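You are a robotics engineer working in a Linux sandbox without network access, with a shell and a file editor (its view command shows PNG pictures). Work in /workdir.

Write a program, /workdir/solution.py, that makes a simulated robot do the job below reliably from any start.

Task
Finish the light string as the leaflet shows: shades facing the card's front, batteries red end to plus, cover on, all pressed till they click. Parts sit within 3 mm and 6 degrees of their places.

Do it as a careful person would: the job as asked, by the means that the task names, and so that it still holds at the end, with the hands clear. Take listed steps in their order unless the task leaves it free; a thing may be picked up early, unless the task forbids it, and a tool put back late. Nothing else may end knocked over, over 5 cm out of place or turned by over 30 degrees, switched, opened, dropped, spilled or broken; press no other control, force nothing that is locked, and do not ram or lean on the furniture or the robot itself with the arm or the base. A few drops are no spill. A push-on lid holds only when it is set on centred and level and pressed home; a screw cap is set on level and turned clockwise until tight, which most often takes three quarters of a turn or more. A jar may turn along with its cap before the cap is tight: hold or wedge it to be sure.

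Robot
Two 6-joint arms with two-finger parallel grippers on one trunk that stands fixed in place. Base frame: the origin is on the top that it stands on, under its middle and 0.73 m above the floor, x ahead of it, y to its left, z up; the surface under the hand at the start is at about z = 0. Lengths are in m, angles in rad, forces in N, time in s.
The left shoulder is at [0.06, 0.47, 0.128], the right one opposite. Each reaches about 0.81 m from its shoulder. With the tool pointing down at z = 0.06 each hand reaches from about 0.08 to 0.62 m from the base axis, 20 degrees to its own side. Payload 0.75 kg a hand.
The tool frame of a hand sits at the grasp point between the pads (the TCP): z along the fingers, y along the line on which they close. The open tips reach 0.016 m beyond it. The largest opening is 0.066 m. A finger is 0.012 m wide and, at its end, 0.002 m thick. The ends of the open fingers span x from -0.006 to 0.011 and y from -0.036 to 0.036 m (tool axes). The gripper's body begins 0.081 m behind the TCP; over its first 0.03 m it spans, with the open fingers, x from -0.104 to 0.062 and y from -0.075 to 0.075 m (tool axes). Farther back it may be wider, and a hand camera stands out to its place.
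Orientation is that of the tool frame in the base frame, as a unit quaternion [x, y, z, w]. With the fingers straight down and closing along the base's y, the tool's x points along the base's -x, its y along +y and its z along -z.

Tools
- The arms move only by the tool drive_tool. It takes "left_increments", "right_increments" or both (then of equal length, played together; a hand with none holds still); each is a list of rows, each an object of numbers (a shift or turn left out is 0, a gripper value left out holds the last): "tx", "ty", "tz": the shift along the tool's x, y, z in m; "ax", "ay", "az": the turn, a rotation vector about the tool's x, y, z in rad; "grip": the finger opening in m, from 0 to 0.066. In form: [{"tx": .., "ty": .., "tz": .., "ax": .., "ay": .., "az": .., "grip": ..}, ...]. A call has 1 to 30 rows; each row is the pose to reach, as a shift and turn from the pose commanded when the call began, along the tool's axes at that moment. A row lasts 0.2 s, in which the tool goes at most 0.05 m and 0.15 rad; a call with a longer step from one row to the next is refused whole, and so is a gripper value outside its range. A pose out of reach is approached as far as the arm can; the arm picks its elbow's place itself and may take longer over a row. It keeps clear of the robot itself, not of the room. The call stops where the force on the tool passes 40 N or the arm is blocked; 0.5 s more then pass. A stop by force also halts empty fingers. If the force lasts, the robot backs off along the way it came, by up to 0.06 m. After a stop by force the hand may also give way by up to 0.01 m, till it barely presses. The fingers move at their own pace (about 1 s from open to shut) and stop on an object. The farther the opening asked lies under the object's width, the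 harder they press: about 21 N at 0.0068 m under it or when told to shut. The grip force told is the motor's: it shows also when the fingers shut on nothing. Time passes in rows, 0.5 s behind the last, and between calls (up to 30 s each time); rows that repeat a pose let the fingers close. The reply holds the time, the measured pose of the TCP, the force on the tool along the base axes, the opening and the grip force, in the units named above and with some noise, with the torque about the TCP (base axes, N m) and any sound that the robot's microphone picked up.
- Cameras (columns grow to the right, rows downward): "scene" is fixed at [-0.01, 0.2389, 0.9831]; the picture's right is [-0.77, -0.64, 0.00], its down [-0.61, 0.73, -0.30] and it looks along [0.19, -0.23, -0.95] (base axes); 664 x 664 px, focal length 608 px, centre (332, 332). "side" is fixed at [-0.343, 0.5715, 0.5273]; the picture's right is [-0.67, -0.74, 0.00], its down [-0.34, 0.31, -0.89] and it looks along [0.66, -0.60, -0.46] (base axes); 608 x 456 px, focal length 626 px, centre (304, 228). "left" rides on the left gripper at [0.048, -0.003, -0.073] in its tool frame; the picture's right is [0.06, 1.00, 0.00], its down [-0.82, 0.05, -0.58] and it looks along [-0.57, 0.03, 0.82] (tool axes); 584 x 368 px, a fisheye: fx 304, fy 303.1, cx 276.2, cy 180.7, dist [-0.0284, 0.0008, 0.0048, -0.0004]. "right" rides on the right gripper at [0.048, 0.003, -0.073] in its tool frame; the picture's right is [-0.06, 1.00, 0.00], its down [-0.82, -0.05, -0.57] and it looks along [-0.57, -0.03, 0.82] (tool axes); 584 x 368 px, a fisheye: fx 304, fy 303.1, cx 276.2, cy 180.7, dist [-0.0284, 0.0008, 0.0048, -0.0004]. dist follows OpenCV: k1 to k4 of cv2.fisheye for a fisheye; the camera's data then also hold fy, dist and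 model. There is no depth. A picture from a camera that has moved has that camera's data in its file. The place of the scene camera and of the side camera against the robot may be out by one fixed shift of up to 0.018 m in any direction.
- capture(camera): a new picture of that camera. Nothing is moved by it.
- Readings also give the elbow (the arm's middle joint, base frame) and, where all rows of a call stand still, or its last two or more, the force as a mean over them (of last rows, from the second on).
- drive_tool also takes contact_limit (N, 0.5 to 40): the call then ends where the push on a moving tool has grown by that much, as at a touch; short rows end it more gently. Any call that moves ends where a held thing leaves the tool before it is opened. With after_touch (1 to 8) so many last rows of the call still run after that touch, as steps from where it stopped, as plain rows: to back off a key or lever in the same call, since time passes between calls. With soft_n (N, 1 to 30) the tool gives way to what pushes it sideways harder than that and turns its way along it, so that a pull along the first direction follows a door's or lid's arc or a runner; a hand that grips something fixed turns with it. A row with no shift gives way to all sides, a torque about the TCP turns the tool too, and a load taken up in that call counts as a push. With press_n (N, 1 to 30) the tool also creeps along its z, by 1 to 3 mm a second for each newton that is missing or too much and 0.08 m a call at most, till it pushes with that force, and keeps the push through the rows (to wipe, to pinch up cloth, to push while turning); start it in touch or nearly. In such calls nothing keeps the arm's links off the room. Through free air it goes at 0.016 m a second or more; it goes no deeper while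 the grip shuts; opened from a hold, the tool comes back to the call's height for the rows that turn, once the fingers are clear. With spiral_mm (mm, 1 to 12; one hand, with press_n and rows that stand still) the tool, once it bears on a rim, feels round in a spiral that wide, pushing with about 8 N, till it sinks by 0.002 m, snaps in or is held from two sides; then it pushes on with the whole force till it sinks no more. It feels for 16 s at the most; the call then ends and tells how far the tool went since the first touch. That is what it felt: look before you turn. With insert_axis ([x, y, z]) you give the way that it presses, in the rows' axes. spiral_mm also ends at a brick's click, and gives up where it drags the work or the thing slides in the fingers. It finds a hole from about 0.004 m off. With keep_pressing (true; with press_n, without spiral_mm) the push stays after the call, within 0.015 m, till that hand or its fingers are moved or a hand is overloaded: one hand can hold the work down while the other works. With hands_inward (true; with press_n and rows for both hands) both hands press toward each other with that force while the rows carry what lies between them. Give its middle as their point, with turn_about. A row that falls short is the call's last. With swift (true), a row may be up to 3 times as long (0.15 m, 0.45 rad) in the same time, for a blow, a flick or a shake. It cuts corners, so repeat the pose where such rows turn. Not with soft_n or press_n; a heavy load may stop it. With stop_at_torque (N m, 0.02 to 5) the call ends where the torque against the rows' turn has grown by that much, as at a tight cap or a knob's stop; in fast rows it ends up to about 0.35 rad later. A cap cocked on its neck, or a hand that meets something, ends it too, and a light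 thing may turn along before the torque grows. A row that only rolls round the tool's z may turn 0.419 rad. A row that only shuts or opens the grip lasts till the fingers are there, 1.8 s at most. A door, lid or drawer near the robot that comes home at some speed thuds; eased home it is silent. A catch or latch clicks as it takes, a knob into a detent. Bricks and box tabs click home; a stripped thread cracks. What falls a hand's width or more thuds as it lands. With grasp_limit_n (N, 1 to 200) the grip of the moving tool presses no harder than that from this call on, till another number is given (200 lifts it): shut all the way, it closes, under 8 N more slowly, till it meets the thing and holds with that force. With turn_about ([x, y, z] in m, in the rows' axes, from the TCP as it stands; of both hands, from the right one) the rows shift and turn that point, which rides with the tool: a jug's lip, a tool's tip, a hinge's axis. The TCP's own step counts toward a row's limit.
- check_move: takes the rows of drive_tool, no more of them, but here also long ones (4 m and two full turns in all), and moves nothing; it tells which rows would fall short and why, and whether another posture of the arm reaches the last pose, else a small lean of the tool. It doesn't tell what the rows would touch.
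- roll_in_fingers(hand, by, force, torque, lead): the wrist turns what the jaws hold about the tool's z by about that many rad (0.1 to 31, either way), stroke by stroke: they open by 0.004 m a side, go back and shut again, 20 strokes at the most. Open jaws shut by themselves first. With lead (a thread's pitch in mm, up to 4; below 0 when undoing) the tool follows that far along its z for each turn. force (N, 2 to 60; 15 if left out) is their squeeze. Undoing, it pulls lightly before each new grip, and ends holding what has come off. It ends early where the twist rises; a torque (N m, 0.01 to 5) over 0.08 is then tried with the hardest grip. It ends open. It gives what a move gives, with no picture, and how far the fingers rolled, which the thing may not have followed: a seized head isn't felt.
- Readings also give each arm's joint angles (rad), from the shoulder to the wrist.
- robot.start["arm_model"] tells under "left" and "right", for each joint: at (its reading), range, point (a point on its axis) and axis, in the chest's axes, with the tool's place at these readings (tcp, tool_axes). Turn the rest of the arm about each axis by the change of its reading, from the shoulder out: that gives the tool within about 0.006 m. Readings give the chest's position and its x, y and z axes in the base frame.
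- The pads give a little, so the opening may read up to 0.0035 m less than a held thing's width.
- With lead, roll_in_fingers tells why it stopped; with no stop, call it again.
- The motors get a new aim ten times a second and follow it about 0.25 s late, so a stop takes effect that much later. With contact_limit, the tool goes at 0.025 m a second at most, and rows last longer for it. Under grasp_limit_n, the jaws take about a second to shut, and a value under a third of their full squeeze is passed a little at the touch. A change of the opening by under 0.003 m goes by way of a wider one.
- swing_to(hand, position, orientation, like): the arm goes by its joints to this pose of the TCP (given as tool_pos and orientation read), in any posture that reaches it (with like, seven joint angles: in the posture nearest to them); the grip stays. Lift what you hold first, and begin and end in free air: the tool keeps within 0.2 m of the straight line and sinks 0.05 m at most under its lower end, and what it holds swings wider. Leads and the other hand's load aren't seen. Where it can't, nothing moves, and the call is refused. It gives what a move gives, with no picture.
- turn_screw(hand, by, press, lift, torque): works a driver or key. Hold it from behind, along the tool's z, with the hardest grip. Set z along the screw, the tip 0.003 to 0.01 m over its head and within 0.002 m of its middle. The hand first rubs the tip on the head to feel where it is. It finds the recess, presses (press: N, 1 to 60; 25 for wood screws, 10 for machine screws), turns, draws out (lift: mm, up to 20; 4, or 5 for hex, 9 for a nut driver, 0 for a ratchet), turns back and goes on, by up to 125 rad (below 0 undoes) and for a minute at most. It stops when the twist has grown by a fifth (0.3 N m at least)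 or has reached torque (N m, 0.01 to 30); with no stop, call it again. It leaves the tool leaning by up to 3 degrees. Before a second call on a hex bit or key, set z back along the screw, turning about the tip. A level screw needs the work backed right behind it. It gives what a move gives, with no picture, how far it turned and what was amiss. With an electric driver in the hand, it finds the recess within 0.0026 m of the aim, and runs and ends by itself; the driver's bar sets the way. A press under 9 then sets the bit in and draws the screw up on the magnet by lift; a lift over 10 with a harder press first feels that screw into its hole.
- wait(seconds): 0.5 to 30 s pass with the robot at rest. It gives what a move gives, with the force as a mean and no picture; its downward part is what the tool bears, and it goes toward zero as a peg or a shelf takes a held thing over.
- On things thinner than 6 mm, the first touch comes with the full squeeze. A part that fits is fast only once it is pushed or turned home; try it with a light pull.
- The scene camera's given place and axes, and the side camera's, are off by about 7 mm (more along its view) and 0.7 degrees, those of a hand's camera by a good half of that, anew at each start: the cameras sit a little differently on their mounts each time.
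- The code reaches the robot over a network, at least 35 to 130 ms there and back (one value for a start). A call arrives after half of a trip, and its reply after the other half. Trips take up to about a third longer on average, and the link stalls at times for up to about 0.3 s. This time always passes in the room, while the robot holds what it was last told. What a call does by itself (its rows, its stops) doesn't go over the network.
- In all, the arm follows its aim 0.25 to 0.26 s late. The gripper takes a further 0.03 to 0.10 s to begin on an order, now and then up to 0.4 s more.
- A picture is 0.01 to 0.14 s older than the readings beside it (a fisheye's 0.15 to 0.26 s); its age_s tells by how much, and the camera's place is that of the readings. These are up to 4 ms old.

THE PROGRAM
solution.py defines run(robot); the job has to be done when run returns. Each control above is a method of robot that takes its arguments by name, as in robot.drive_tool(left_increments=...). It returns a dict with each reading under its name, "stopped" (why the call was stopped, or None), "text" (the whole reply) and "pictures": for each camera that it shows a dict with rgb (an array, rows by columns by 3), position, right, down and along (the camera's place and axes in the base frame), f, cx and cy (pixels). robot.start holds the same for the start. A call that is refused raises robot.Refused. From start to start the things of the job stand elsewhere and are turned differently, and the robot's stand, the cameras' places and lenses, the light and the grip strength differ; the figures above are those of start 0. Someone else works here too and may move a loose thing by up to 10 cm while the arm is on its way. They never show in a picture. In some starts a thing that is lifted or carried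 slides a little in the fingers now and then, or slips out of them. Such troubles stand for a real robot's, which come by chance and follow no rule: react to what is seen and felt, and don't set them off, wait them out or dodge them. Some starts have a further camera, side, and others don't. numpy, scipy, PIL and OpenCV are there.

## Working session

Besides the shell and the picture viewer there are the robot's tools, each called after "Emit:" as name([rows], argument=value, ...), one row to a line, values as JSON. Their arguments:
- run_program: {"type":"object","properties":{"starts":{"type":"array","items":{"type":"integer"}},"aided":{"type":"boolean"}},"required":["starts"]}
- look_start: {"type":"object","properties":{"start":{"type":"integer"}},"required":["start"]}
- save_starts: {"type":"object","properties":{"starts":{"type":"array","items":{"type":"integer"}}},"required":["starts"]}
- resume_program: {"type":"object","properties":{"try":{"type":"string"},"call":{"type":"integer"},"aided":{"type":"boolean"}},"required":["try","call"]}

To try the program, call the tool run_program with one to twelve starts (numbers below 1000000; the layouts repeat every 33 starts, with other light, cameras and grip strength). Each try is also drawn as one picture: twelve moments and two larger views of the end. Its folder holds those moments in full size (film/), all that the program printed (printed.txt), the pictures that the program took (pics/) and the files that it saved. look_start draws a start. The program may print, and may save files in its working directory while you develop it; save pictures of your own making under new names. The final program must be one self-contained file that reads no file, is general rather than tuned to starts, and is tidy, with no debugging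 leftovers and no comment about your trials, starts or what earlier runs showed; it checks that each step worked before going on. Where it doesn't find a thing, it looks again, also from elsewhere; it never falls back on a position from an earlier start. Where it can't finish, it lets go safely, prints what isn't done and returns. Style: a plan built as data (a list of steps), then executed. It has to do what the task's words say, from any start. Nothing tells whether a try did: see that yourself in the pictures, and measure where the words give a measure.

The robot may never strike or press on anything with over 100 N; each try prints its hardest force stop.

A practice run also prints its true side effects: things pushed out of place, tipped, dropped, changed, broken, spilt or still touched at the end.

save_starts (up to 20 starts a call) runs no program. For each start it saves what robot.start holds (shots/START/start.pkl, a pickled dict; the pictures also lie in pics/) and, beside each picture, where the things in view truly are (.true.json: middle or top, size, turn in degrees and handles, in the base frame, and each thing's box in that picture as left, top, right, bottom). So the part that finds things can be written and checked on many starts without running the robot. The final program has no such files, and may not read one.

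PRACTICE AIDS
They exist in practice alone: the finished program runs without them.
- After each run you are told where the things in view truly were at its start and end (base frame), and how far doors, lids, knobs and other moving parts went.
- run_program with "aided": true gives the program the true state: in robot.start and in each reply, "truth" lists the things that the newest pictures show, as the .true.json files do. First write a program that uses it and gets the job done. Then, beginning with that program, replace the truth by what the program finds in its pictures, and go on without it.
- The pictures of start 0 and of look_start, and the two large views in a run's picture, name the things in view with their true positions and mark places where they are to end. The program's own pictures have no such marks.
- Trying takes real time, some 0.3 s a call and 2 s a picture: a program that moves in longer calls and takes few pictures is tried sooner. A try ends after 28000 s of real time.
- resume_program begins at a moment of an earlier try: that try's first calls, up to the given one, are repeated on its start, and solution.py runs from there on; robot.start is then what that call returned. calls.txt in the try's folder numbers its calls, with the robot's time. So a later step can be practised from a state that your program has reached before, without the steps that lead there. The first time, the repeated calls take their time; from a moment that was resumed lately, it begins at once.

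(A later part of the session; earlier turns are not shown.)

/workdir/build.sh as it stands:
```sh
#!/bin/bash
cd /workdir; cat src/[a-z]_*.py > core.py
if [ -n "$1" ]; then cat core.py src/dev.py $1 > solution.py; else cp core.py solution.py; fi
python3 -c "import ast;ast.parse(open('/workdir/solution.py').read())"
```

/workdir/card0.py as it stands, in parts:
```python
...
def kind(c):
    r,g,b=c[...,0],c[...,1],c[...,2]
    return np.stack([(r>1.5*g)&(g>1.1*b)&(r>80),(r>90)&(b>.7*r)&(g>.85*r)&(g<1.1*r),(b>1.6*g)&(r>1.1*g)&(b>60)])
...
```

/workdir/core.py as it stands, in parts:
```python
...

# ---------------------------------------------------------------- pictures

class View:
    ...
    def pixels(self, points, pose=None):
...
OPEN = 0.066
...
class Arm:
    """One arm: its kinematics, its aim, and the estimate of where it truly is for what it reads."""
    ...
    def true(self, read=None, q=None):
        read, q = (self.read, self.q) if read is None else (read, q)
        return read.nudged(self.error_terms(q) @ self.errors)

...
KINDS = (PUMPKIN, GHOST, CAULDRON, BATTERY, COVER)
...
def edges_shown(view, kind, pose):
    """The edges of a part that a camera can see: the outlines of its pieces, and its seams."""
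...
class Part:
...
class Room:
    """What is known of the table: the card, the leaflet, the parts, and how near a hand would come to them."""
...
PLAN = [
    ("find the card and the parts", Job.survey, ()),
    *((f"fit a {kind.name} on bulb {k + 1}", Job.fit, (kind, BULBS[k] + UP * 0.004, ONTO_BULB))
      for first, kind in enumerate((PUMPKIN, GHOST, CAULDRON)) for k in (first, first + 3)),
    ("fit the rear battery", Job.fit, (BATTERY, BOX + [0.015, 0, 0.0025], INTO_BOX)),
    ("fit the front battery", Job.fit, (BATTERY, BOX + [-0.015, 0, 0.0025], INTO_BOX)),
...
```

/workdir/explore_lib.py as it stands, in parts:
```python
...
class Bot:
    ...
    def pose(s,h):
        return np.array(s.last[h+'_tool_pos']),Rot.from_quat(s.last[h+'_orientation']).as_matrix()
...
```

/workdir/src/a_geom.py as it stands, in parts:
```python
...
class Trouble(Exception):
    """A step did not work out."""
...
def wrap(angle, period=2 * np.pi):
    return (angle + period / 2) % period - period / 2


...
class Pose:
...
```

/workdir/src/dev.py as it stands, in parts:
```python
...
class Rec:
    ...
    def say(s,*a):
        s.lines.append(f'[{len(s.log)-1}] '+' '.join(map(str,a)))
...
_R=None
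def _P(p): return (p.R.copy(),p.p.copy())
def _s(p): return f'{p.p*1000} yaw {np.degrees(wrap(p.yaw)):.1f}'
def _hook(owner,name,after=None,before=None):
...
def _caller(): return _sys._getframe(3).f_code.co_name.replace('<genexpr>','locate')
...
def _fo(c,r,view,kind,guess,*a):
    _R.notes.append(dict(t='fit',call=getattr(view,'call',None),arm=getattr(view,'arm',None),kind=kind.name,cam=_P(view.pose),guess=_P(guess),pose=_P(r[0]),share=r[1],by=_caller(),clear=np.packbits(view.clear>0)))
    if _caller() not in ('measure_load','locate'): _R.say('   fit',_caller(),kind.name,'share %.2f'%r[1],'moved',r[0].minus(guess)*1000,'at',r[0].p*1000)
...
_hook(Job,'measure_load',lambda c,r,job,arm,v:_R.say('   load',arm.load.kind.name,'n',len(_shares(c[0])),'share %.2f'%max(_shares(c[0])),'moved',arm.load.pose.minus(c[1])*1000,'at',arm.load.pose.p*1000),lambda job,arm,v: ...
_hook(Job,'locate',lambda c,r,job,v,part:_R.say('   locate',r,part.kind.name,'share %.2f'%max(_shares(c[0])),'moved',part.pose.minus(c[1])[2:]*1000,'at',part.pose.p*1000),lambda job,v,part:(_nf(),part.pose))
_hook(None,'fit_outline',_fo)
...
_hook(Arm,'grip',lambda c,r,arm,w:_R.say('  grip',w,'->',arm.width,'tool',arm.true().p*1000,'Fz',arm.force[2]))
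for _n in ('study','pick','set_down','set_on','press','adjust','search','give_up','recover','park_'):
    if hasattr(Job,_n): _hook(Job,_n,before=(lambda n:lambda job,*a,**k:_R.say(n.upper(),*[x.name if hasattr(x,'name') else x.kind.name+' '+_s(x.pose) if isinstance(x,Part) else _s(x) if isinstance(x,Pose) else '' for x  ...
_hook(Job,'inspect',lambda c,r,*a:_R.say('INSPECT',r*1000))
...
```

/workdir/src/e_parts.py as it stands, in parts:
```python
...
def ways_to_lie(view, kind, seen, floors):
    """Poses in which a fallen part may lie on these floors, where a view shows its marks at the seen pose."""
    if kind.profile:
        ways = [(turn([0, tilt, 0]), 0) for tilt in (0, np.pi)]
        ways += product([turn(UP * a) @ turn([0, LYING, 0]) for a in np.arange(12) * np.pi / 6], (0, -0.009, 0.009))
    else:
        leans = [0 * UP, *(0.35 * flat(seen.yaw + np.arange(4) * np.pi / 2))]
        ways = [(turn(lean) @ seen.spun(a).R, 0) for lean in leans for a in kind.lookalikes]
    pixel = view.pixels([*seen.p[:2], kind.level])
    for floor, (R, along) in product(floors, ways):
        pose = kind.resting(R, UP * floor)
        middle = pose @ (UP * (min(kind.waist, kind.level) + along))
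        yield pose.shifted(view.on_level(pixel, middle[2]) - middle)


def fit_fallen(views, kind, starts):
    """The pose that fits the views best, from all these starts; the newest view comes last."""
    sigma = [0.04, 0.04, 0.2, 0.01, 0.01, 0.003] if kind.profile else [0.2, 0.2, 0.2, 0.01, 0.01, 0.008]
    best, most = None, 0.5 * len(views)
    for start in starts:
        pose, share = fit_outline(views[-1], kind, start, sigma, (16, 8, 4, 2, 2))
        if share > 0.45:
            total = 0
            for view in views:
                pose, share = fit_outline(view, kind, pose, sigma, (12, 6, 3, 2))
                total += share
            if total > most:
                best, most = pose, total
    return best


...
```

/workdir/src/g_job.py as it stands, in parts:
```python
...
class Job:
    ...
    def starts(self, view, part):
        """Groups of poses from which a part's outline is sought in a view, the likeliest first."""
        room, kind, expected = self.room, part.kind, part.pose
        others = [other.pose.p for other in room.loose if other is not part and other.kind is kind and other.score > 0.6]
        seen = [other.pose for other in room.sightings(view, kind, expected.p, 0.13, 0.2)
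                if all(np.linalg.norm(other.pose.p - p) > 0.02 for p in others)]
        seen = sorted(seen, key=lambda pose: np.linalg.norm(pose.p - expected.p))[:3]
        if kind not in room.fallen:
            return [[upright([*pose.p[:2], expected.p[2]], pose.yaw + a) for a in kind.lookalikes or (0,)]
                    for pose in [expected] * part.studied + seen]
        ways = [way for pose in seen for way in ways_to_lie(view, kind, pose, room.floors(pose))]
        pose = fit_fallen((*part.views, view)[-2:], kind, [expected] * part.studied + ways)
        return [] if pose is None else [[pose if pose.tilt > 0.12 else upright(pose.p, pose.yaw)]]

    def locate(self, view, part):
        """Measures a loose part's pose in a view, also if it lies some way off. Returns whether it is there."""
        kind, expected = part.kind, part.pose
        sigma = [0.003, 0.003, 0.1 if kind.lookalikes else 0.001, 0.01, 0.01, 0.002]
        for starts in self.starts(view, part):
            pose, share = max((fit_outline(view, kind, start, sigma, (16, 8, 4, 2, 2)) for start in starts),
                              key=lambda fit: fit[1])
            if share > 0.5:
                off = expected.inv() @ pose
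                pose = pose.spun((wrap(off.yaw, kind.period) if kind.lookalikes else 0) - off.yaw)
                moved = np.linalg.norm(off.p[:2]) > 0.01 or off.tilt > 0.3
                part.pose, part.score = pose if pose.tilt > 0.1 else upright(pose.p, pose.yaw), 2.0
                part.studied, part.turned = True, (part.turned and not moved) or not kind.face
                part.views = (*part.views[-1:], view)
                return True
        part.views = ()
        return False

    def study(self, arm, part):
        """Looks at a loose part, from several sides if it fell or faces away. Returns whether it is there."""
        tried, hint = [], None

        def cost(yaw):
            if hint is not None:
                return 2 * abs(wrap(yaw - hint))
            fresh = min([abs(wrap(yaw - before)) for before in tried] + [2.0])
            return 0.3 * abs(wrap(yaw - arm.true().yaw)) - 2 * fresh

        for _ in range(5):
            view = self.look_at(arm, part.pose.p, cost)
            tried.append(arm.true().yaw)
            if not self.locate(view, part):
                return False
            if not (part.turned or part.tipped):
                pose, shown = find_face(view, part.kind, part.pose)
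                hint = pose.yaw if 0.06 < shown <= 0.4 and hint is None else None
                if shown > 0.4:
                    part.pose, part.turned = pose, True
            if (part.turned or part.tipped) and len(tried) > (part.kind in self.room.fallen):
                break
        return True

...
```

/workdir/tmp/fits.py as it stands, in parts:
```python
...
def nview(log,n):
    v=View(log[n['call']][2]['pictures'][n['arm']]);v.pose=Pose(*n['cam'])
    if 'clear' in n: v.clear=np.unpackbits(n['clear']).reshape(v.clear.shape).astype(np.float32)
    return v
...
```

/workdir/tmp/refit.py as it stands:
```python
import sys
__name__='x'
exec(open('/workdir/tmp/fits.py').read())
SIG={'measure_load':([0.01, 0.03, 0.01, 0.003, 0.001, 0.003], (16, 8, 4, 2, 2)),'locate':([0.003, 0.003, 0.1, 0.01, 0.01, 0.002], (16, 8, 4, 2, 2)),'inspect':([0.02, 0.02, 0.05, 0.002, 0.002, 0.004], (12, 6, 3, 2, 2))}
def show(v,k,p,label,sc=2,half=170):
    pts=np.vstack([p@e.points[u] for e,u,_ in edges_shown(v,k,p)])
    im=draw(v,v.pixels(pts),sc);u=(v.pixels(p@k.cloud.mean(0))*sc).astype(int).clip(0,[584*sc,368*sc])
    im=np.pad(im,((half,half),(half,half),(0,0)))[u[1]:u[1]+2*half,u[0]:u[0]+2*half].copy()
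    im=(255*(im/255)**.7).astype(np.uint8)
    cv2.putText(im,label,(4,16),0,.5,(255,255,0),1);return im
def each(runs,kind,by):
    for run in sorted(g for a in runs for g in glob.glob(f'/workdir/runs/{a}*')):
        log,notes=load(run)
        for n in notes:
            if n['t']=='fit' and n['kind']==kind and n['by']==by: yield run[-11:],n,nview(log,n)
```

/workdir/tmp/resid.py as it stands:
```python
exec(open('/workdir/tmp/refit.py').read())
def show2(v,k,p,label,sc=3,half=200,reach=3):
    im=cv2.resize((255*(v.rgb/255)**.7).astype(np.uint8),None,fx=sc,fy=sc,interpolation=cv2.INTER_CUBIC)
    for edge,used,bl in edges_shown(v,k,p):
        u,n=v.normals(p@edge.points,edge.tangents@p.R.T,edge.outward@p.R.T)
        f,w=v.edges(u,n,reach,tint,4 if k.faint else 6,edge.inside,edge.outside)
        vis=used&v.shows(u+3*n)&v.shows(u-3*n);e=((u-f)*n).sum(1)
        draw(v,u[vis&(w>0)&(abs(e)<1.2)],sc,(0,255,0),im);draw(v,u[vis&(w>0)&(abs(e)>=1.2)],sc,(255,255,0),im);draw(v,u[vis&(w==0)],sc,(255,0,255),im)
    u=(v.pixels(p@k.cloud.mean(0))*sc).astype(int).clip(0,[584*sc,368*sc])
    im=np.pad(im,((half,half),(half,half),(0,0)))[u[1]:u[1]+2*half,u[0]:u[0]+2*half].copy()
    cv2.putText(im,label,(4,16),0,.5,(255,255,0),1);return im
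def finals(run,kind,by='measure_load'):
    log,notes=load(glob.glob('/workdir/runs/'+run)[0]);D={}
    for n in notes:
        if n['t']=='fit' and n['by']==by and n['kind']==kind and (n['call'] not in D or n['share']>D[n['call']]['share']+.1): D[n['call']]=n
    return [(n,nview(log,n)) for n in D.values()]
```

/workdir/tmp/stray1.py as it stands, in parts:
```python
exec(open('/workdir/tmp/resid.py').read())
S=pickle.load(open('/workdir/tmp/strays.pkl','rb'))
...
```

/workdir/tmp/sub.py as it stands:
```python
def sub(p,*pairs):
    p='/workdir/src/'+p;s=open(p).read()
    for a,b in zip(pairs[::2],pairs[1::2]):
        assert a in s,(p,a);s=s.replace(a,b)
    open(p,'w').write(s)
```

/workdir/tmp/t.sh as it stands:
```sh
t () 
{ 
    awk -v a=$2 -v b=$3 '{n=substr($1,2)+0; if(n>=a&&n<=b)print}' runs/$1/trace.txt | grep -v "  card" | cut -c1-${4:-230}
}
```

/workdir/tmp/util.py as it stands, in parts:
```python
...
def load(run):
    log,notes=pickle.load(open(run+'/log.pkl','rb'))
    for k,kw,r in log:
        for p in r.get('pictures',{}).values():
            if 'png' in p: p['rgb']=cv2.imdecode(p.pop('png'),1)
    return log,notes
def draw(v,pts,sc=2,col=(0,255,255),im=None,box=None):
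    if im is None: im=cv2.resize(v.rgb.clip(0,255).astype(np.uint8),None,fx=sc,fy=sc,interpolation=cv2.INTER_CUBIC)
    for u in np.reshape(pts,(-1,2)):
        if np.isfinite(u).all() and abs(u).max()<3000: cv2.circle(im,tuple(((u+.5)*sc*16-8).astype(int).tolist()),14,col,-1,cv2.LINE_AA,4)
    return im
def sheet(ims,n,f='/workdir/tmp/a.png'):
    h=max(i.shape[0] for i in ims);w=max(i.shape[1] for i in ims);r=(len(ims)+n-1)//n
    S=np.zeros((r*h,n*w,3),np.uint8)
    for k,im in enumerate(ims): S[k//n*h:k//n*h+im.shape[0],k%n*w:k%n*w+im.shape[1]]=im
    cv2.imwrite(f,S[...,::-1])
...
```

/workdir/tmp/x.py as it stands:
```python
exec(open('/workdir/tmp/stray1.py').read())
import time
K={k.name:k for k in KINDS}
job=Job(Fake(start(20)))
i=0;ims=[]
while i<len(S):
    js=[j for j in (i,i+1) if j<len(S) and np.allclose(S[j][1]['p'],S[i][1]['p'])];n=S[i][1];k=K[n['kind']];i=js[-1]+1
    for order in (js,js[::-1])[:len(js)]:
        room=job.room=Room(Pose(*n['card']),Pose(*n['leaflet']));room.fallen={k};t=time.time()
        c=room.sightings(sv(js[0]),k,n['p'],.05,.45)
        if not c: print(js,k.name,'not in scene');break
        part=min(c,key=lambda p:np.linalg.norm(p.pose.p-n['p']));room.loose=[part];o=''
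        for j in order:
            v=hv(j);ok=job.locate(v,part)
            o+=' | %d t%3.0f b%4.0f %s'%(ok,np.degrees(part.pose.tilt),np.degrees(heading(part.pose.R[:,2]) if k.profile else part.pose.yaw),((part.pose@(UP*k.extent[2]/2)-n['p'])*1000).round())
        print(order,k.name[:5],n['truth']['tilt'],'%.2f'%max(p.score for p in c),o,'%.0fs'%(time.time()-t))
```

```bash
cd /workdir
cp tmp/x.py tmp/strayfit.py; cat > tmp/e.py <<'E'
exec(open('/workdir/tmp/sub.py').read())
sub('e_parts.py',
'for tilt in (0, np.pi)]','for tilt in ((0, np.pi) if kind.underside else (0,))]',
'''def fit_fallen(views, kind, starts):
    """The pose that fits the views best, from all these starts; the newest view comes last."""
    sigma = [0.04, 0.04, 0.2, 0.01, 0.01, 0.003]''','''def fit_fallen(views, kind, starts, expected):
    """The best fit to the views, the newest last, from all these starts; upright and near the expected pose count more."""
    sigma = [0.04, 0.04, 0.2, 0.01, 0.01, 0.001]''',
'''    best, most = None, 0.5 * len(views)
''','''    best, most = None, 0.45
''',
'''            total = 0
''','''            score = 0.05 * (pose.tilt < 0.3) - 1.5 * max(np.linalg.norm(pose.p - expected.p) - 0.04, 0)
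''',
'''                total += share
            if total > most:
                best, most = pose, total''','''                score += share / len(views)
            if score > most:
                best, most = pose, score''')
sub('g_job.py','[expected] * part.studied + ways)','[expected] * part.studied + ways, expected)')
E
python3 tmp/e.py && ./build.sh && python3 tmp/strayfit.py | grep -v "batte\|cover"
```

```text
[0, 1] pumpk 90 2.00  | 1 t 95 b   3 [ 1. -2.  1.] | 1 t 96 b   4 [ 1. -3.  1.] 4s
[1, 0] pumpk 90 2.00  | 1 t 96 b   4 [ 1. -3.  1.] | 1 t 95 b   4 [ 1. -2.  2.] 3s
[2, 3] ghost 96 2.00  | 1 t 97 b-129 [ 0.  1. -4.] | 1 t 95 b-131 [-4.  3. -3.] 2s
[3, 2] ghost 96 2.00  | 1 t 96 b-131 [-4.  3. -3.] | 1 t 95 b-131 [ 2.  1. -5.] 3s
[4] cauld 0 2.00  | 1 t  0 b   0 [ 0. -1. -8.] 1s
[5, 6] pumpk 0 2.00  | 1 t  0 b   0 [ 0.  0. -4.] | 1 t  0 b   0 [-2.  1. -4.] 6s
[6, 5] pumpk 0 2.00  | 1 t 99 b 100 [-2.  3. -7.] | 1 t  0 b   0 [ 1.  0. -4.] 7s
[7, 8] ghost 96 2.00  | 1 t 96 b-119 [ 1. -2. -4.] | 1 t 98 b-118 [ 4.  1. -6.] 2s
[8, 7] ghost 96 2.00  | 1 t100 b-116 [ 4.  1. -6.] | 1 t 96 b-120 [ 1. -2. -4.] 2s
[9, 10] cauld 0 2.00  | 1 t  0 b   0 [-0.  1. -2.] | 1 t  0 b   0 [-1.  2. -3.] 3s
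[10, 9] cauld 0 2.00  | 1 t  0 b   0 [-1.  2. -3.] | 1 t  0 b   0 [-0.  1. -3.] 3s
[15, 16] pumpk 90 2.00  | 1 t 93 b 109 [ 2. -1. -4.] | 1 t 92 b 109 [-0. -0. -1.] 5s
[16, 15] pumpk 90 2.00  | 1 t 93 b 109 [-0. -0. -1.] | 1 t 91 b 109 [ 2. -1. -4.] 3s
[17, 18] ghost 96 2.00  | 1 t 95 b 161 [ 1.  1. -2.] | 1 t 96 b 160 [-1.  0. -2.] 2s
[18, 17] ghost 96 2.00  | 1 t  0 b   0 [ 5. -2.  5.] | 1 t 95 b 161 [ 1.  1. -2.] 2s
[19, 20] cauld 180 2.00  | 1 t179 b -13 [-1. -1. -2.] | 1 t179 b  55 [-0. -0. -1.] 1s
[20, 19] cauld 180 2.00  | 1 t179 b  60 [-0. -1. -1.] | 1 t179 b -10 [-1. -1. -2.] 1s
[21, 22] pumpk 0 2.00  | 1 t  0 b   0 [-2.  0. -3.] | 1 t  0 b   0 [-4.  0. -2.] 3s
[22, 21] pumpk 0 2.00  | 1 t  0 b   0 [-4.  0. -2.] | 1 t  0 b   0 [-2.  0. -3.] 3s
[23, 24] ghost 96 2.00  | 1 t 96 b 112 [ 2.  0. -4.] | 1 t 96 b 112 [ 0.  1. -3.] 2s
[24, 23] ghost 96 2.00  | 1 t 97 b 112 [ 0.  0. -3.] | 1 t 95 b 113 [ 2.  1. -4.] 2s
[25, 26] cauld 180 2.00  | 1 t179 b -18 [ 0.  0. -0.] | 1 t180 b  98 [-1.  0. -0.] 3s
[26, 25] cauld 180 2.00  | 1 t180 b 129 [-1.  0.  0.] | 1 t179 b  -4 [ 0.  0. -0.] 4s
[31, 32] pumpk 0 2.00  | 1 t  0 b   0 [-0.  0. -3.] | 1 t  0 b   0 [-2.  1. -3.] 7s
[32, 31] pumpk 0 2.00  | 1 t107 b 126 [-4.  3. -7.] | 1 t  0 b   0 [-0.  0. -3.] 7s
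[33, 34] ghost 0 2.00  | 1 t 97 b-130 [15. -3. -6.] | 1 t  0 b   0 [-1. -0.  1.] 2s
[34, 33] ghost 0 2.00  | 1 t  0 b   0 [-1. -0.  1.] | 1 t  0 b   0 [-1.  3.  2.] 2s
[35, 36] cauld 180 2.00  | 1 t180 b  97 [ 1.  0. -1.] | 1 t179 b-153 [-1.  1. -1.] 6s
[36, 35] cauld 180 2.00  | 1 t179 b 171 [-1.  1. -1.] | 1 t180 b 100 [ 1.  0. -1.] 6s
[37, 38] pumpk 0 2.00  | 1 t  0 b   0 [-0. -0. -1.] | 1 t  0 b   0 [-1. -2. -1.] 3s
[38, 37] pumpk 0 2.00  | 1 t  0 b   0 [-1. -2. -1.] | 1 t  0 b   0 [-0. -0. -1.] 3s
[39, 40] ghost 96 2.00  | 1 t 96 b -57 [ 2. -2. -2.] | 1 t 95 b -57 [-2. -0. -3.] 2s
[40, 39] ghost 96 2.00  | 1 t 94 b -57 [-1. -1. -4.] | 1 t 94 b -58 [ 4. -3. -4.] 2s
[41, 42] cauld 0 2.00  | 1 t  0 b   0 [ 0.  2. -2.] | 0 t  0 b   0 [ 0.  2. -2.] 5s
[42, 41] cauld 0 2.00  | 0 t  0 b   0 [ 0.  2. -2.] | 1 t  0 b   0 [ 0.  2. -2.] 5s
[47, 48] pumpk 109 2.00  | 1 t110 b  22 [ 0.  0. -1.] | 1 t110 b  23 [-1.  2. -2.] 8s
[48, 47] pumpk 109 2.00  | 1 t104 b  95 [-3.  4. -2.] | 1 t110 b  22 [ 0.  0. -1.] 8s
```

```bash
cd /workdir; cat > tmp/e.py <<'E'
exec(open('/workdir/tmp/sub.py').read())
sub('g_job.py',
'''        part.views = ()
        return False

    def study''','''        return False

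    def study''',
'''        tried, hint = [], None
''','''        tried, hint, misses, fallen = [], None, 0, part.kind in self.room.fallen
''',
'''            if not self.locate(view, part):
                return False
            if not (part.turned''','''            if not self.locate(view, part):
                misses += 1
                if misses > fallen:
                    return False
                continue
            if not (part.turned''',
'len(tried) > (part.kind in self.room.fallen):','len(part.views) > fallen:')
sub('dev.py',"def _s(p): return f'{p.p*1000} yaw {np.degrees(wrap(p.yaw)):.1f}'","def _s(p): return f'{p.p*1000} yaw {np.degrees(wrap(p.yaw)):.1f}'+(f' TILT {np.degrees(p.tilt):.0f}' if p.tilt>.05 else '')",
"'at',part.pose.p*1000),lambda job,v,part","'at',_s(part.pose)),lambda job,v,part",
"    _R.notes.append(dict(t='fit',","    if _caller()=='fit_fallen': return\n    _R.notes.append(dict(t='fit',",
"else _s(x) if isinstance(x,Pose) else '' for x in a]","else _s(x) if isinstance(x,Pose) else np.degrees(x) if isinstance(x,list) else '' for x in a]",
"for _n in ('study'","_hook(Job,'let_go',lambda c,r,*a,**k:_R.say('  let go',_s(r.pose)))\nfor _n in ('study'")
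E
python3 tmp/e.py; cat > exp/lose.py <<'E'
_rng=np.random.default_rng()
_due={k:int(_rng.integers(2,42)) for k in KINDS}
_drive=Arm.drive
def _lossy(arm,aims,grip=None,touching=False):
    k=arm.load and arm.load.kind
    if k in _due and grip is None and not touching:
        if _due[k]<=len(aims):
            _drive(arm,aims[:max(_due.pop(k),1)]);p=arm.true().p
            _drive(arm,[arm.aim],min(arm.width+.007,OPEN),True);_drive(arm,[arm.aim],0,True)
            raise Trouble(f'FORCED drop at {(p*1000).round()}')
        _due[k]-=len(aims)
    return _drive(arm,aims,grip,touching)
Arm.drive=_lossy
PLAN[1:7]=PLAN[1:7:2]
E
./build.sh exp/lose.py; python3 tmp/plan.py 0 1 2 3 4 5 6 7 2>&1 | cut -c1-250
```

```text
0 [ 0.28 -0.01] pum | pum | gho | gho | cau | cau:l>r y0 p0 [0.12 0.  ] | bat | bat | cov:r>r y90 p-15 [ 0.34 -0.36] 1s
1 [0.28 0.04] pum | pum:r>l y330 p0 [0.12 0.04] | gho | gho | cau | cau | bat | bat | cov:r>r y90 p-25 [ 0.22 -0.24] 1s
2 [ 0.28 -0.01] pum | pum | gho | gho | cau | cau:l>r y0 p0 [0.12 0.  ] | bat | bat | cov:r>r y90 p-15 [ 0.1  -0.18] 1s
3 [ 0.28 -0.01] pum | pum | gho | gho | cau | cau:l>r y0 p0 [0.12 0.  ] | bat | bat | cov 1s
4 [0.28 0.04] pum | pum:r>l y60 p0 [0.12 0.  ] | gho | gho | cau | cau | bat | bat | cov:r>r y0 p-25 [ 0.1  -0.18] 1s
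5 [ 0.28 -0.01] pum | pum | gho | gho | cau | cau:l>r y0 p0 [0.12 0.  ] | bat | bat | cov:r>r y90 p-15 [ 0.1  -0.18] 1s
6 [ 0.23 -0.01] pum | pum | gho | gho | cau | cau | bat | bat | cov:r>r y90 p-15 [ 0.5  -0.36] 1s
7 [ 0.28 -0.06] pum | pum:r>r y255 p0 [ 0.14 -0.18] | gho | gho | cau | cau:l>r y0 p0 [0.12 0.  ] | bat | bat | cov 1s
```

Emit:
run_program(starts=[24,25,26,27,28,29], aided=true)

```text
start 24: the program ran to its end; ended at 404 s after 350 calls; force stops 0; side effects: none; picture: runs/019_start24/film.png
truly, at the start (base frame, m): pumpkin shade middle [0.125, 0.248, 0.02], turned -47.0 degrees; ghost shade middle [0.159, -0.284, 0.022], turned 28.0 degrees; cauldron shade middle [0.162, 0.326, 0.017], turned -90.0 degrees; pumpkin shade middle [0.259, -0.383, 0.02], turned -145.0 degrees; ghost shade middle [0.34, 0.247, 0.022], turned -57.0 degrees; cauldron shade middle [0.232, 0.237, 0.017], turned -10.0 degrees; battery middle [0.284, -0.296, 0.011], turned -85.0 degrees; battery middle [0.327, -0.287, 0.011], turned -90.0 degrees; battery cover middle [0.174, -0.372, 0.011], turned -74.0 degrees; light string card middle [0.275, -0.01, 0.024], turned -90.0 degrees; leaflet middle [0.563, -0.141, 0.133], turned -77.0 degrees; ball of twine middle [0.251, 0.439, 0.036], turned -127.0 degrees
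truly, at the end (base frame, m): pumpkin shade middle [0.253, 0.15, 0.036], turned -89.0 degrees; ghost shade middle [0.159, -0.284, 0.022], turned 28.0 degrees; cauldron shade middle [0.253, 0.058, 0.033], turned -85.0 degrees; pumpkin shade middle [0.259, -0.383, 0.02], turned -145.0 degrees; ghost shade middle [0.297, 0.104, 0.038], turned -90.0 degrees; cauldron shade middle [0.232, 0.237, 0.017], turned -10.0 degrees; battery middle [0.291, -0.148, 0.021], turned -90.0 degrees; battery middle [0.261, -0.148, 0.022], turned -91.0 degrees; battery cover middle [0.093, -0.177, 0.011], turned -89.0 degrees; ball of twine middle [0.251, 0.439, 0.036], turned -127.0 degrees; light string card middle [0.275, -0.01, 0.024], turned -90.0 degrees
[141] fit a cauldron on bulb 3: FORCED drop at [244.  71.  69.]
Traceback (most recent call last):
  File "solution.py", line 1760, in run
    try: _run(_R)
         ~~~~^^^^
  File "solution.py", line 1673, in run
    if attempt(job, *steps[0]):
       ~~~~~~~^^^^^^^^^^^^^^^^
  File "solution.py", line 1661, in attempt
    action(job, *arguments)
    ~~~~~~^^^^^^^^^^^^^^^^^
  File "solution.py", line 1589, in fit
    arm = self.fetch(kind, seat)
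  File "solution.py", line 1505, in fetch
    if self.pick(part, *grip):
       ~~~~~~~~~^^^^^^^^^^^^^
  File "solution.py", line 1713, in w
    r=f(*a,**k)
  File "solution.py", line 1392, in pick
    there = self.locate(self.sight(arm), part)
  File "solution.py", line 1713, in w
    r=f(*a,**k)
  File "solution.py", line 1297, in locate
    for starts in self.starts(view, part):
                  ~~~~~~~~~~~^^^^^^^^^^^^
  File "solution.py", line 1288, in starts
    for pose in [expected] * part.studied + seen]
                ~~~~~~~~~~~^~~~~~~~~~~~~~
TypeError: can't multiply sequence by non-int of type 'numpy.bool'

calls 351 pics 42 cpu 22

start 25: the program ran to its end; ended at 584 s after 457 calls; force stops 0; side effects: none; picture: runs/019_start25/film.png
truly, at the start (base frame, m): pumpkin shade middle [0.12, 0.279, 0.02], turned -58.0 degrees; ghost shade middle [0.094, -0.162, 0.022], turned 160.0 degrees; cauldron shade middle [0.147, 0.347, 0.017], turned -78.0 degrees; pumpkin shade middle [0.42, -0.29, 0.02], turned -118.0 degrees; ghost shade middle [0.343, 0.412, 0.022], turned -79.0 degrees; cauldron shade middle [0.264, 0.294, 0.017], turned -116.0 degrees; battery middle [0.287, -0.237, 0.011], turned -90.0 degrees; battery middle [0.327, -0.237, 0.011], turned -90.0 degrees; battery cover middle [0.153, -0.335, 0.011], turned -139.0 degrees; light string card middle [0.275, 0.04, 0.024], turned -90.0 degrees; leaflet middle [0.524, 0.071, 0.133], turned -92.0 degrees; ball of twine middle [0.279, 0.502, 0.036], turned -95.0 degrees
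truly, at the end (base frame, m): pumpkin shade middle [0.252, 0.2, 0.036], turned -89.0 degrees; ghost shade middle [0.094, -0.162, 0.022], turned 160.0 degrees; cauldron shade middle [0.252, 0.108, 0.033], turned -34.0 degrees; pumpkin shade middle [0.42, -0.29, 0.02], turned -118.0 degrees; ghost shade middle [0.296, 0.154, 0.038], turned -90.0 degrees; cauldron shade middle [0.264, 0.294, 0.017], turned -116.0 degrees; battery middle [0.29, -0.098, 0.021], turned -90.0 degrees; battery middle [0.26, -0.098, 0.022], turned -90.0 degrees; battery cover middle [0.315, -0.326, 0.011], turned 92.0 degrees; ball of twine middle [0.279, 0.502, 0.036], turned -95.0 degrees; light string card middle [0.274, 0.04, 0.024], turned -90.0 degrees; leaflet middle [0.524, 0.071, 0.133], turned -92.0 degrees
[42] fit a pumpkin on bulb 1: FORCED drop at [267. 186.  89.]
[323] fit the front battery: FORCED drop at [ 297. -199.   93.]
Traceback (most recent call last):
  File "solution.py", line 1760, in run
    try: _run(_R)
         ~~~~^^^^
  File "solution.py", line 1673, in run
    if attempt(job, *steps[0]):
       ~~~~~~~^^^^^^^^^^^^^^^^
  File "solution.py", line 1661, in attempt
    action(job, *arguments)
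    ~~~~~~^^^^^^^^^^^^^^^^^
  File "solution.py", line 1589, in fit
    arm = self.fetch(kind, seat)
  File "solution.py", line 1505, in fetch
    if self.pick(part, *grip):
       ~~~~~~~~~^^^^^^^^^^^^^
  File "solution.py", line 1713, in w
    r=f(*a,**k)
  File "solution.py", line 1392, in pick
    there = self.locate(self.sight(arm), part)
  File "solution.py", line 1713, in w
    r=f(*a,**k)
  File "solution.py", line 1297, in locate
    for starts in self.starts(view, part):
                  ~~~~~~~~~~~^^^^^^^^^^^^
  File "solution.py", line 1288, in starts
    for pose in [expected] * part.studied + seen]
                ~~~~~~~~~~~^~~~~~~~~~~~~~
TypeError: can't multiply sequence by non-int of type 'numpy.bool'

calls 458 pics 49 cpu 46

start 26: the program ran to its end; ended at 175 s after 131 calls; force stops 0; side effects: none; picture: runs/019_start26/film.png
truly, at the start (base frame, m): pumpkin shade middle [0.174, 0.155, 0.02], turned -91.0 degrees; ghost shade middle [0.108, -0.19, 0.022], turned -89.0 degrees; cauldron shade middle [0.165, 0.315, 0.017], turned -63.0 degrees; pumpkin shade middle [0.383, -0.244, 0.02], turned -137.0 degrees; ghost shade middle [0.392, 0.263, 0.022], turned 88.0 degrees; cauldron shade middle [0.182, 0.23, 0.017], turned -104.0 degrees; battery middle [0.287, -0.287, 0.011], turned -90.0 degrees; battery middle [0.327, -0.287, 0.011], turned -90.0 degrees; battery cover middle [0.195, -0.402, 0.011], turned -76.0 degrees; light string card middle [0.275, -0.01, 0.024], turned -90.0 degrees; leaflet middle [0.581, 0.127, 0.133], turned -102.0 degrees; ball of twine middle [0.225, 0.445, 0.036], turned -81.0 degrees
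truly, at the end (base frame, m): pumpkin shade middle [0.254, 0.15, 0.036], turned -90.0 degrees; ghost shade middle [0.108, -0.19, 0.022], turned -89.0 degrees; cauldron shade middle [0.165, 0.315, 0.017], turned -63.0 degrees; pumpkin shade middle [0.383, -0.244, 0.02], turned -137.0 degrees; ghost shade middle [0.483, 0.261, 0.022], turned 165.0 degrees; cauldron shade middle [0.182, 0.23, 0.017], turned -104.0 degrees; battery middle [0.287, -0.287, 0.011], turned -90.0 degrees; battery middle [0.327, -0.287, 0.011], turned -90.0 degrees; battery cover middle [0.195, -0.402, 0.011], turned -76.0 degrees; ball of twine middle [0.225, 0.445, 0.036], turned -81.0 degrees; leaflet middle [0.581, 0.127, 0.133], turned -102.0 degrees
[97] fit a ghost on bulb 2: FORCED drop at [357. 196. 101.]
[117] fit a ghost on bulb 2: the ghost cannot be gripped where it is
[122] fit a ghost on bulb 2: the ghost cannot be gripped where it is
[127] fit a ghost on bulb 2: the ghost cannot be gripped where it is
[131] NOT DONE: fit a ghost on bulb 2
[131] NOT DONE: fit a cauldron on bulb 3
[131] NOT DONE: fit the rear battery
[131] NOT DONE: fit the front battery
[131] NOT DONE: fit the cover
calls 132 pics 21 cpu 24

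start 27: the program ran to its end; ended at 475 s after 390 calls; force stops 0; side effects: none; picture: runs/019_start27/film.png
truly, at the start (base frame, m): pumpkin shade middle [0.099, 0.209, 0.02], turned -92.0 degrees; ghost shade middle [0.131, -0.128, 0.022], turned -135.0 degrees; cauldron shade middle [0.166, 0.372, 0.017], turned -126.0 degrees; pumpkin shade middle [0.231, -0.266, 0.02], turned -168.0 degrees; ghost shade middle [0.275, 0.3, 0.022], turned 143.0 degrees; cauldron shade middle [0.385, 0.275, 0.017], turned -105.0 degrees; battery middle [0.287, -0.246, 0.011], turned -87.0 degrees; battery middle [0.327, -0.237, 0.011], turned -90.0 degrees; battery cover middle [0.117, -0.319, 0.011], turned -99.0 degrees; light string card middle [0.275, 0.04, 0.024], turned -90.0 degrees; leaflet middle [0.568, -0.025, 0.133], turned -104.0 degrees; ball of twine middle [0.271, 0.479, 0.036], turned -110.0 degrees
truly, at the end (base frame, m): pumpkin shade middle [0.251, 0.188, 0.041], turned -93.0 degrees; ghost shade middle [0.131, -0.128, 0.022], turned -135.0 degrees; cauldron shade middle [0.247, 0.096, 0.038], turned -103.0 degrees; pumpkin shade middle [0.231, -0.266, 0.02], turned -168.0 degrees; ghost shade middle [0.293, 0.14, 0.043], turned -94.0 degrees; cauldron shade middle [0.385, 0.275, 0.017], turned -105.0 degrees; battery middle [0.301, -0.303, 0.007], turned -89.0 degrees; battery middle [0.243, -0.11, 0.032], turned -90.0 degrees; battery cover middle [0.117, -0.319, 0.011], turned -99.0 degrees; ball of twine middle [0.271, 0.479, 0.036], turned -110.0 degrees; light string card middle [0.265, 0.027, 0.029], turned -93.0 degrees; leaflet middle [0.568, -0.025, 0.133], turned -104.0 degrees
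[94] fit a ghost on bulb 2: FORCED drop at [275. 293. 101.]
[193] fit a cauldron on bulb 3: FORCED drop at [251. 114.  69.]
[333] fit the front battery: FORCED drop at [256. -96.  90.]
[370] fit the front battery: the right hand was stopped: stopped in row 3 (right hand): the arm was blocked (hand on something outside); the commanded pose is now the measured one
Traceback (most recent call last):
  File "solution.py", line 1760, in run
    try: _run(_R)
         ~~~~^^^^
  File "solution.py", line 1673, in run
    if attempt(job, *steps[0]):
       ~~~~~~~^^^^^^^^^^^^^^^^
  File "solution.py", line 1661, in attempt
    action(job, *arguments)
    ~~~~~~^^^^^^^^^^^^^^^^^
  File "solution.py", line 1589, in fit
    arm = self.fetch(kind, seat)
  File "solution.py", line 1505, in fetch
    if self.pick(part, *grip):
       ~~~~~~~~~^^^^^^^^^^^^^
  File "solution.py", line 1713, in w
    r=f(*a,**k)
  File "solution.py", line 1392, in pick
    there = self.locate(self.sight(arm), part)
  File "solution.py", line 1713, in w
    r=f(*a,**k)
  File "solution.py", line 1297, in locate
    for starts in self.starts(view, part):
                  ~~~~~~~~~~~^^^^^^^^^^^^
  File "solution.py", line 1290, in starts
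    pose = fit_fallen((*part.views, view)[-2:], kind, [expected] * part.studied + ways, expected)
                                                      ~~~~~~~~~~~^~~~~~~~~~~~~~
TypeError: can't multiply sequence by non-int of type 'numpy.bool'

calls 391 pics 49 cpu 31

start 28: the program ran to its end; ended at 153 s after 100 calls; force stops 0; side effects: none; picture: runs/019_start28/film.png
truly, at the start (base frame, m): pumpkin shade middle [0.095, 0.216, 0.02], turned 41.0 degrees; ghost shade middle [0.137, -0.212, 0.022], turned -91.0 degrees; cauldron shade middle [0.151, 0.292, 0.017], turned -122.0 degrees; pumpkin shade middle [0.278, -0.412, 0.02], turned -102.0 degrees; ghost shade middle [0.241, 0.325, 0.022], turned -35.0 degrees; cauldron shade middle [0.367, 0.241, 0.017], turned -137.0 degrees; battery middle [0.287, -0.287, 0.011], turned -90.0 degrees; battery middle [0.327, -0.287, 0.011], turned -90.0 degrees; battery cover middle [0.196, -0.385, 0.011], turned -92.0 degrees; leaflet middle [0.522, -0.137, 0.133], turned -71.0 degrees; light string card middle [0.275, -0.01, 0.024], turned -90.0 degrees; ball of twine middle [0.29, 0.426, 0.036], turned -84.0 degrees
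truly, at the end (base frame, m): pumpkin shade middle [0.095, 0.167, 0.02], turned 137.0 degrees; ghost shade middle [0.137, -0.212, 0.022], turned -91.0 degrees; cauldron shade middle [0.151, 0.292, 0.017], turned -122.0 degrees; pumpkin shade middle [0.278, -0.412, 0.02], turned -102.0 degrees; ghost shade middle [0.241, 0.325, 0.022], turned -35.0 degrees; cauldron shade middle [0.367, 0.241, 0.017], turned -137.0 degrees; battery middle [0.287, -0.287, 0.011], turned -90.0 degrees; battery middle [0.327, -0.287, 0.011], turned -90.0 degrees; battery cover middle [0.196, -0.385, 0.011], turned -92.0 degrees; light string card middle [0.275, -0.01, 0.024], turned -90.0 degrees; ball of twine middle [0.29, 0.426, 0.036], turned -84.0 degrees; leaflet middle [0.522, -0.137, 0.133], turned -71.0 degrees
[50] fit a pumpkin on bulb 1: FORCED drop at [107. 248.  98.]
Traceback (most recent call last):
  File "solution.py", line 1760, in run
    try: _run(_R)
         ~~~~^^^^
  File "solution.py", line 1673, in run
    if attempt(job, *steps[0]):
       ~~~~~~~^^^^^^^^^^^^^^^^
  File "solution.py", line 1661, in attempt
    action(job, *arguments)
    ~~~~~~^^^^^^^^^^^^^^^^^
  File "solution.py", line 1589, in fit
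    arm = self.fetch(kind, seat)
  File "solution.py", line 1494, in fetch
    if not self.study(self.nearest(part.pose.p)[0], part):
           ~~~~~~~~~~^^^^^^^^^^^^^^^^^^^^^^^^^^^^^^^^^^^^
  File "solution.py", line 1713, in w
    r=f(*a,**k)
  File "solution.py", line 1323, in study
    if not self.locate(view, part):
           ~~~~~~~~~~~^^^^^^^^^^^^
  File "solution.py", line 1713, in w
    r=f(*a,**k)
  File "solution.py", line 1297, in locate
    for starts in self.starts(view, part):
                  ~~~~~~~~~~~^^^^^^^^^^^^
  File "solution.py", line 1290, in starts
    pose = fit_fallen((*part.views, view)[-2:], kind, [expected] * part.studied + ways, expected)
                                                      ~~~~~~~~~~~^~~~~~~~~~~~~~
TypeError: can't multiply sequence by non-int of type 'numpy.bool'

calls 101 pics 16 cpu 18

start 29: the program ran to its end; ended at 376 s after 336 calls; force stops 0; side effects: none; picture: runs/019_start29/film.png
truly, at the start (base frame, m): pumpkin shade middle [0.159, 0.231, 0.02], turned -69.0 degrees; ghost shade middle [0.154, -0.228, 0.022], turned -135.0 degrees; cauldron shade middle [0.197, 0.3, 0.017], turned -79.0 degrees; pumpkin shade middle [0.272, -0.387, 0.02], turned -90.0 degrees; ghost shade middle [0.256, 0.293, 0.022], turned -77.0 degrees; cauldron shade middle [0.319, 0.248, 0.017], turned -87.0 degrees; battery middle [0.287, -0.287, 0.011], turned -90.0 degrees; battery middle [0.329, -0.296, 0.011], turned -88.0 degrees; battery cover middle [0.105, -0.331, 0.011], turned -92.0 degrees; light string card middle [0.275, -0.01, 0.024], turned -90.0 degrees; leaflet middle [0.534, 0.079, 0.133], turned -100.0 degrees; ball of twine middle [0.212, 0.409, 0.036], turned -108.0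 degrees
truly, at the end (base frame, m): pumpkin shade middle [0.251, 0.136, 0.041], turned -94.0 degrees; ghost shade middle [0.154, -0.228, 0.022], turned -135.0 degrees; cauldron shade middle [0.245, 0.044, 0.038], turned -82.0 degrees; pumpkin shade middle [0.272, -0.387, 0.02], turned -90.0 degrees; ghost shade middle [0.291, 0.088, 0.043], turned -94.0 degrees; cauldron shade middle [0.319, 0.248, 0.017], turned -87.0 degrees; battery middle [0.087, -0.164, 0.007], turned -46.0 degrees; battery middle [0.238, -0.162, 0.032], turned -93.0 degrees; battery cover middle [0.105, -0.331, 0.011], turned -92.0 degrees; ball of twine middle [0.212, 0.409, 0.036], turned -108.0 degrees; light string card middle [0.262, -0.025, 0.029], turned -94.0 degrees; leaflet middle [0.534, 0.079, 0.133], turned -100.0 degrees
[279] fit the front battery: FORCED drop at [ 254. -143.   73.]
[317] fit the front battery: the right hand was stopped: stopped in row 3 (right hand): the arm was blocked (hand on something outside); the commanded pose is now the measured one
Traceback (most recent call last):
  File "solution.py", line 1760, in run
    try: _run(_R)
         ~~~~^^^^
  File "solution.py", line 1673, in run
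    if attempt(job, *steps[0]):
       ~~~~~~~^^^^^^^^^^^^^^^^
  File "solution.py", line 1661, in attempt
    action(job, *arguments)
    ~~~~~~^^^^^^^^^^^^^^^^^
  File "solution.py", line 1589, in fit
    arm = self.fetch(kind, seat)
  File "solution.py", line 1505, in fetch
    if self.pick(part, *grip):
       ~~~~~~~~~^^^^^^^^^^^^^
  File "solution.py", line 1713, in w
    r=f(*a,**k)
  File "solution.py", line 1392, in pick
    there = self.locate(self.sight(arm), part)
  File "solution.py", line 1713, in w
    r=f(*a,**k)
  File "solution.py", line 1297, in locate
    for starts in self.starts(view, part):
                  ~~~~~~~~~~~^^^^^^^^^^^^
  File "solution.py", line 1290, in starts
    pose = fit_fallen((*part.views, view)[-2:], kind, [expected] * part.studied + ways, expected)
                                                      ~~~~~~~~~~~^~~~~~~~~~~~~~
TypeError: can't multiply sequence by non-int of type 'numpy.bool'

calls 337 pics 38 cpu 15
```

```bash
cd /workdir; . tmp/t.sh; t 019_start27 333 391 200; echo; t 019_start29 279 337 200; echo; t 019_start26 97 131 200
```

```text
[333] ## fit the front battery: FORCED drop at [256. -96.  90.]
[333] RECOVER
[335] SEARCH battery
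[338] stock [('cau', 1.0, [382.0, 281.0]), ('cov', 0.99, [108.0, -311.0]), ('pum', 0.96, [222.0, -259.0]), ('gho', 0.8, [124.0, -119.0]), ('bat', 0.67, [258.0, -89.0])]
[338] STUDY right battery [258.  -88.6   4. ] yaw 0.0
[341]    locate True battery share 0.87 moved [-40.2  29.1  -2.1   9.8] at [287.1 -90.7  13.8] yaw -2.3
[344]    locate True battery share 0.69 moved [43.2 -0.9 -3.7  6. ] at [286.2 -94.4  19.8] yaw 0.2
[345] PICK battery [286.2 -94.4  19.8] yaw 0.2 right [286.2 -94.4  19.8] yaw 0.2 [0. 0. 0.]
[349]    locate True battery share 0.98 moved [-18.1  -1.9   3.6  -5.8] at [284.3 -90.8  14. ] yaw -0.9
[358]   lower False left 0.2 miss [ 0.3  0.1 -0.2] z [43.  40.6 37.9 36.7 34.8 32.3 30.7] Fz [2.  0.8 1.5 1.5 2.6 1.9 6.6]
[360]   grip 0 -> 0.0126 tool [283.5 -94.   31.4] Fz -0.8
[361] SET_ON right [254.1 -91.   14.5] yaw -0.4 
[364]    load battery n 1 share 1.00 moved [  -0.8 -110.7    7.4   -0.6   -0.1    0.3] at [ 2.6 -0.1 17.1]
[370]     ['stopped in row 3 (right hand): the arm was blocked (hand on something outside); the commanded pose is now the measured one']
[370] ## fit the front battery: the right hand was stopped: stopped in row 3 (right hand): the arm was blocked (hand on something outside); the commanded pose is now the measured one
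[370] RECOVER
[373]     ['heard: pop']
[373] SET_DOWN right right
[377]    load battery n 14 share 0.40 moved [ -0.8 680.1  -1.7   0.2  -0.4   5.7] at [ 2.8 -0.5 22.8]
[383]   lower False left -0.8 miss [ 0.2 -0.3  0.8] z [26.9 22.5 20.1 18.5 18.5] Fz [1.6 0.7 1.1 3.3 9.7]
[385]   grip 0.0266 -> 0.0268 tool [ 299.1 -290.2   21.6] Fz -0.2
[386]   let go [ 299.8 -299.8   -0.8] yaw 0.7
[387] PICK battery [ 299.8 -299.8    0. ] yaw 0.7 right [ 299.8 -299.8    0. ] yaw 0.7 [0. 0. 0.]

[279] ## fit the front battery: FORCED drop at [ 254. -143.   73.]
[279] RECOVER
[282] SEARCH battery
[285] stock [('cov', 1.0, [99.0, -324.0]), ('cau', 0.97, [309.0, 258.0]), ('pum', 0.96, [267.0, -380.0]), ('gho', 0.78, [147.0, -220.0]), ('bat', 0.58, [255.0, -140.0])]
[285] STUDY right battery [ 254.6 -139.7    4. ] yaw 15.0
[288]    locate True battery share 0.90 moved [-157.6   -1.4    0.3   15.7] at [ 253.2 -139.4   19.7] yaw 6.0
[291]    locate True battery share 0.85 moved [-92.9  30.5  -3.   -1.4] at [ 283.7 -142.4   18.3] yaw 0.7
[292] PICK battery [ 283.7 -142.4   18.3] yaw 0.7 right [ 283.7 -142.4   18.3] yaw 0.7 [0. 0. 0.]
[296]    locate True battery share 1.00 moved [ 9.7  1.   1.  -7.8] at [ 284.6 -141.4   10.6] yaw 0.7 TILT 16
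[305]   lower False left 3.6 miss [-0.6 -0.3 -3.6] z [39.9 37.8 36.  34.8 32.7 31.8] Fz [1.5 1.6 1.7 2.  3.  6.9]
[307]   grip 0 -> 0.0129 tool [ 282.7 -144.9   30.9] Fz 0.4
[308] SET_ON right [ 252.8 -140.3   14.5] yaw 0.5 
[311]    load battery n 1 share 0.97 moved [ -0.9 -96.2  10.    0.9  -0.1   0.6] at [ 4.1 -0.1 17.4]
[317]     ['stopped in row 3 (right hand): the arm was blocked (hand on something outside); the commanded pose is now the measured one']
[317] ## fit the front battery: the right hand was stopped: stopped in row 3 (right hand): the arm was blocked (hand on something outside); the commanded pose is now the measured one
[317] RECOVER
[320]     ['heard: pop']
[320] SET_DOWN right right
[324]    load battery n 1 share 1.00 moved [  0.9  36.2 -14.5  -7.   -0.1  -0.4] at [-2.9 -0.2 16.9]
[329]   lower False left -0.4 miss [ 0.1 -0.6  0.4] z [24.3 21.  18.7 18.2] Fz [ 2.   0.3  1.8 15.8]
[331]   grip 0.0269 -> 0.0263 tool [  77.1 -159.4   17. ] Fz 4.0
[332]   let go [  79.8 -159.4   -0.4] yaw 44.6
[333] PICK battery [  79.8 -159.4    0. ] yaw 44.6 right [  79.8 -159.4    0. ] yaw 44.6 [0. 0. 0.]

[97] ## fit a ghost on bulb 2: FORCED drop at [357. 196. 101.]
[97] RECOVER
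[99] SEARCH ghost
[102] stock [('pum', 0.97, [378.0, -251.0]), ('cov', 0.96, [190.0, -409.0]), ('bat', 0.91, [322.0, -297.0]), ('bat', 0.85, [282.0, -297.0]), ('cau', 0.84, [156.0, 307.0]), ('cau', 0.83, [172.0, 223.0]
[102] STUDY left ghost [475.9 258.9   0. ] yaw 0.0
[105]    locate True ghost share 0.61 moved [ 4.7 19.9 -5.7 13.7] at [495.8 253.2  13.7] yaw -10.2 TILT 98
[108]    locate True ghost share 0.79 moved [-79.6   4.9   0.2  -6.6] at [500.7 253.4   7.1] yaw -15.2 TILT 101
[109] PICK ghost [500.7 253.4   7.1] yaw -15.2 TILT 101 left [500.7 253.4   7.1] yaw -15.2 TILT 101 [345. -54.   0.]
[113]    locate True ghost share 0.52 moved [-250.5   48.    22.2   10.9] at [548.7 275.6  18. ] yaw 46.7 TILT 100
[114] STUDY left ghost [548.7 275.6  18. ] yaw 46.7 TILT 100
[117]    locate True ghost share 0.64 moved [-15.9 -21.   63.4   0.1] at [527.7 339.   18.2] yaw 79.5 TILT 100
[117] ## fit a ghost on bulb 2: the ghost cannot be gripped where it is
[117] RECOVER
[119] STUDY left ghost [527.7 339.   18.2] yaw 79.5 TILT 100
[122]    locate True ghost share 0.67 moved [-211.3   21.2   -6.8   -1.6] at [548.9 332.2  16.6] yaw 76.9 TILT 89
[122] ## fit a ghost on bulb 2: the ghost cannot be gripped where it is
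[122] RECOVER
[124] STUDY left ghost [548.9 332.2  16.6] yaw 76.9 TILT 89
[127]    locate True ghost share 0.63 moved [-15.2   0.4  -0.4   0.6] at [549.3 331.8  17.2] yaw 76.7 TILT 88
[127] ## fit a ghost on bulb 2: the ghost cannot be gripped where it is
[127] RECOVER
[131] ## NOT DONE: fit a ghost on bulb 2
[131] ## NOT DONE: fit a cauldron on bulb 3
[131] ## NOT DONE: fit the rear battery
[131] ## NOT DONE: fit the front battery
[131] ## NOT DONE: fit the cover
```

```bash
cd /workdir; cat > tmp/loc.py <<'E'
# loc.py RUN a b : shows the last locate fit of each picture between calls a and b
import sys
run,a,b=sys.argv[1],int(sys.argv[2]),int(sys.argv[3])
exec(open('/workdir/tmp/resid.py').read())
K={k.name:k for k in KINDS}
log,notes=load(glob.glob('/workdir/runs/'+run)[0]);D={}
for n in notes:
    if n['t']=='fit' and n['call'] and a<=n['call']<=b and (n['call'] not in D or n['share']>D[n['call']]['share']): D[n['call']]=n
ims=[]
for c in range(a,b+1):
    if log[c][0]!='capture': continue
    if c in D:
        n=D[c];v=nview(log,n);k=K[n['kind']];p=Pose(*n['pose'])
        im=draw(v,v.pixels(np.vstack([p@e.points[u] for e,u,_ in edges_shown(v,k,p)])),1);lab=f"{c} {n['by']} {n['share']:.2f}"
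    else: im=cv2.resize(list(log[c][2]['pictures'].values())[0]['rgb'],None,fx=1,fy=1);lab=str(c)
    if im.shape[0]>400: im=cv2.resize(im,(368,368))
    im=np.ascontiguousarray(im);cv2.putText(im,lab,(4,16),0,.5,(255,255,0),1);ims.append(im)
sheet(ims,3)
E
rm -f tmp/a.png; python3 tmp/loc.py 019_start26 100 118
```

```text
Traceback (most recent call last):
  File "/workdir/tmp/loc.py", line 6, in <module>
    log,notes=load(glob.glob('/workdir/runs/'+run)[0]);D={}
                             ~~~~~~~~~~~~~~~~^~~~
TypeError: can only concatenate str (not "function") to str
```

View /workdir/tmp/a.png

```text
The path /workdir/tmp/a.png does not exist. Please provide a valid path.
```

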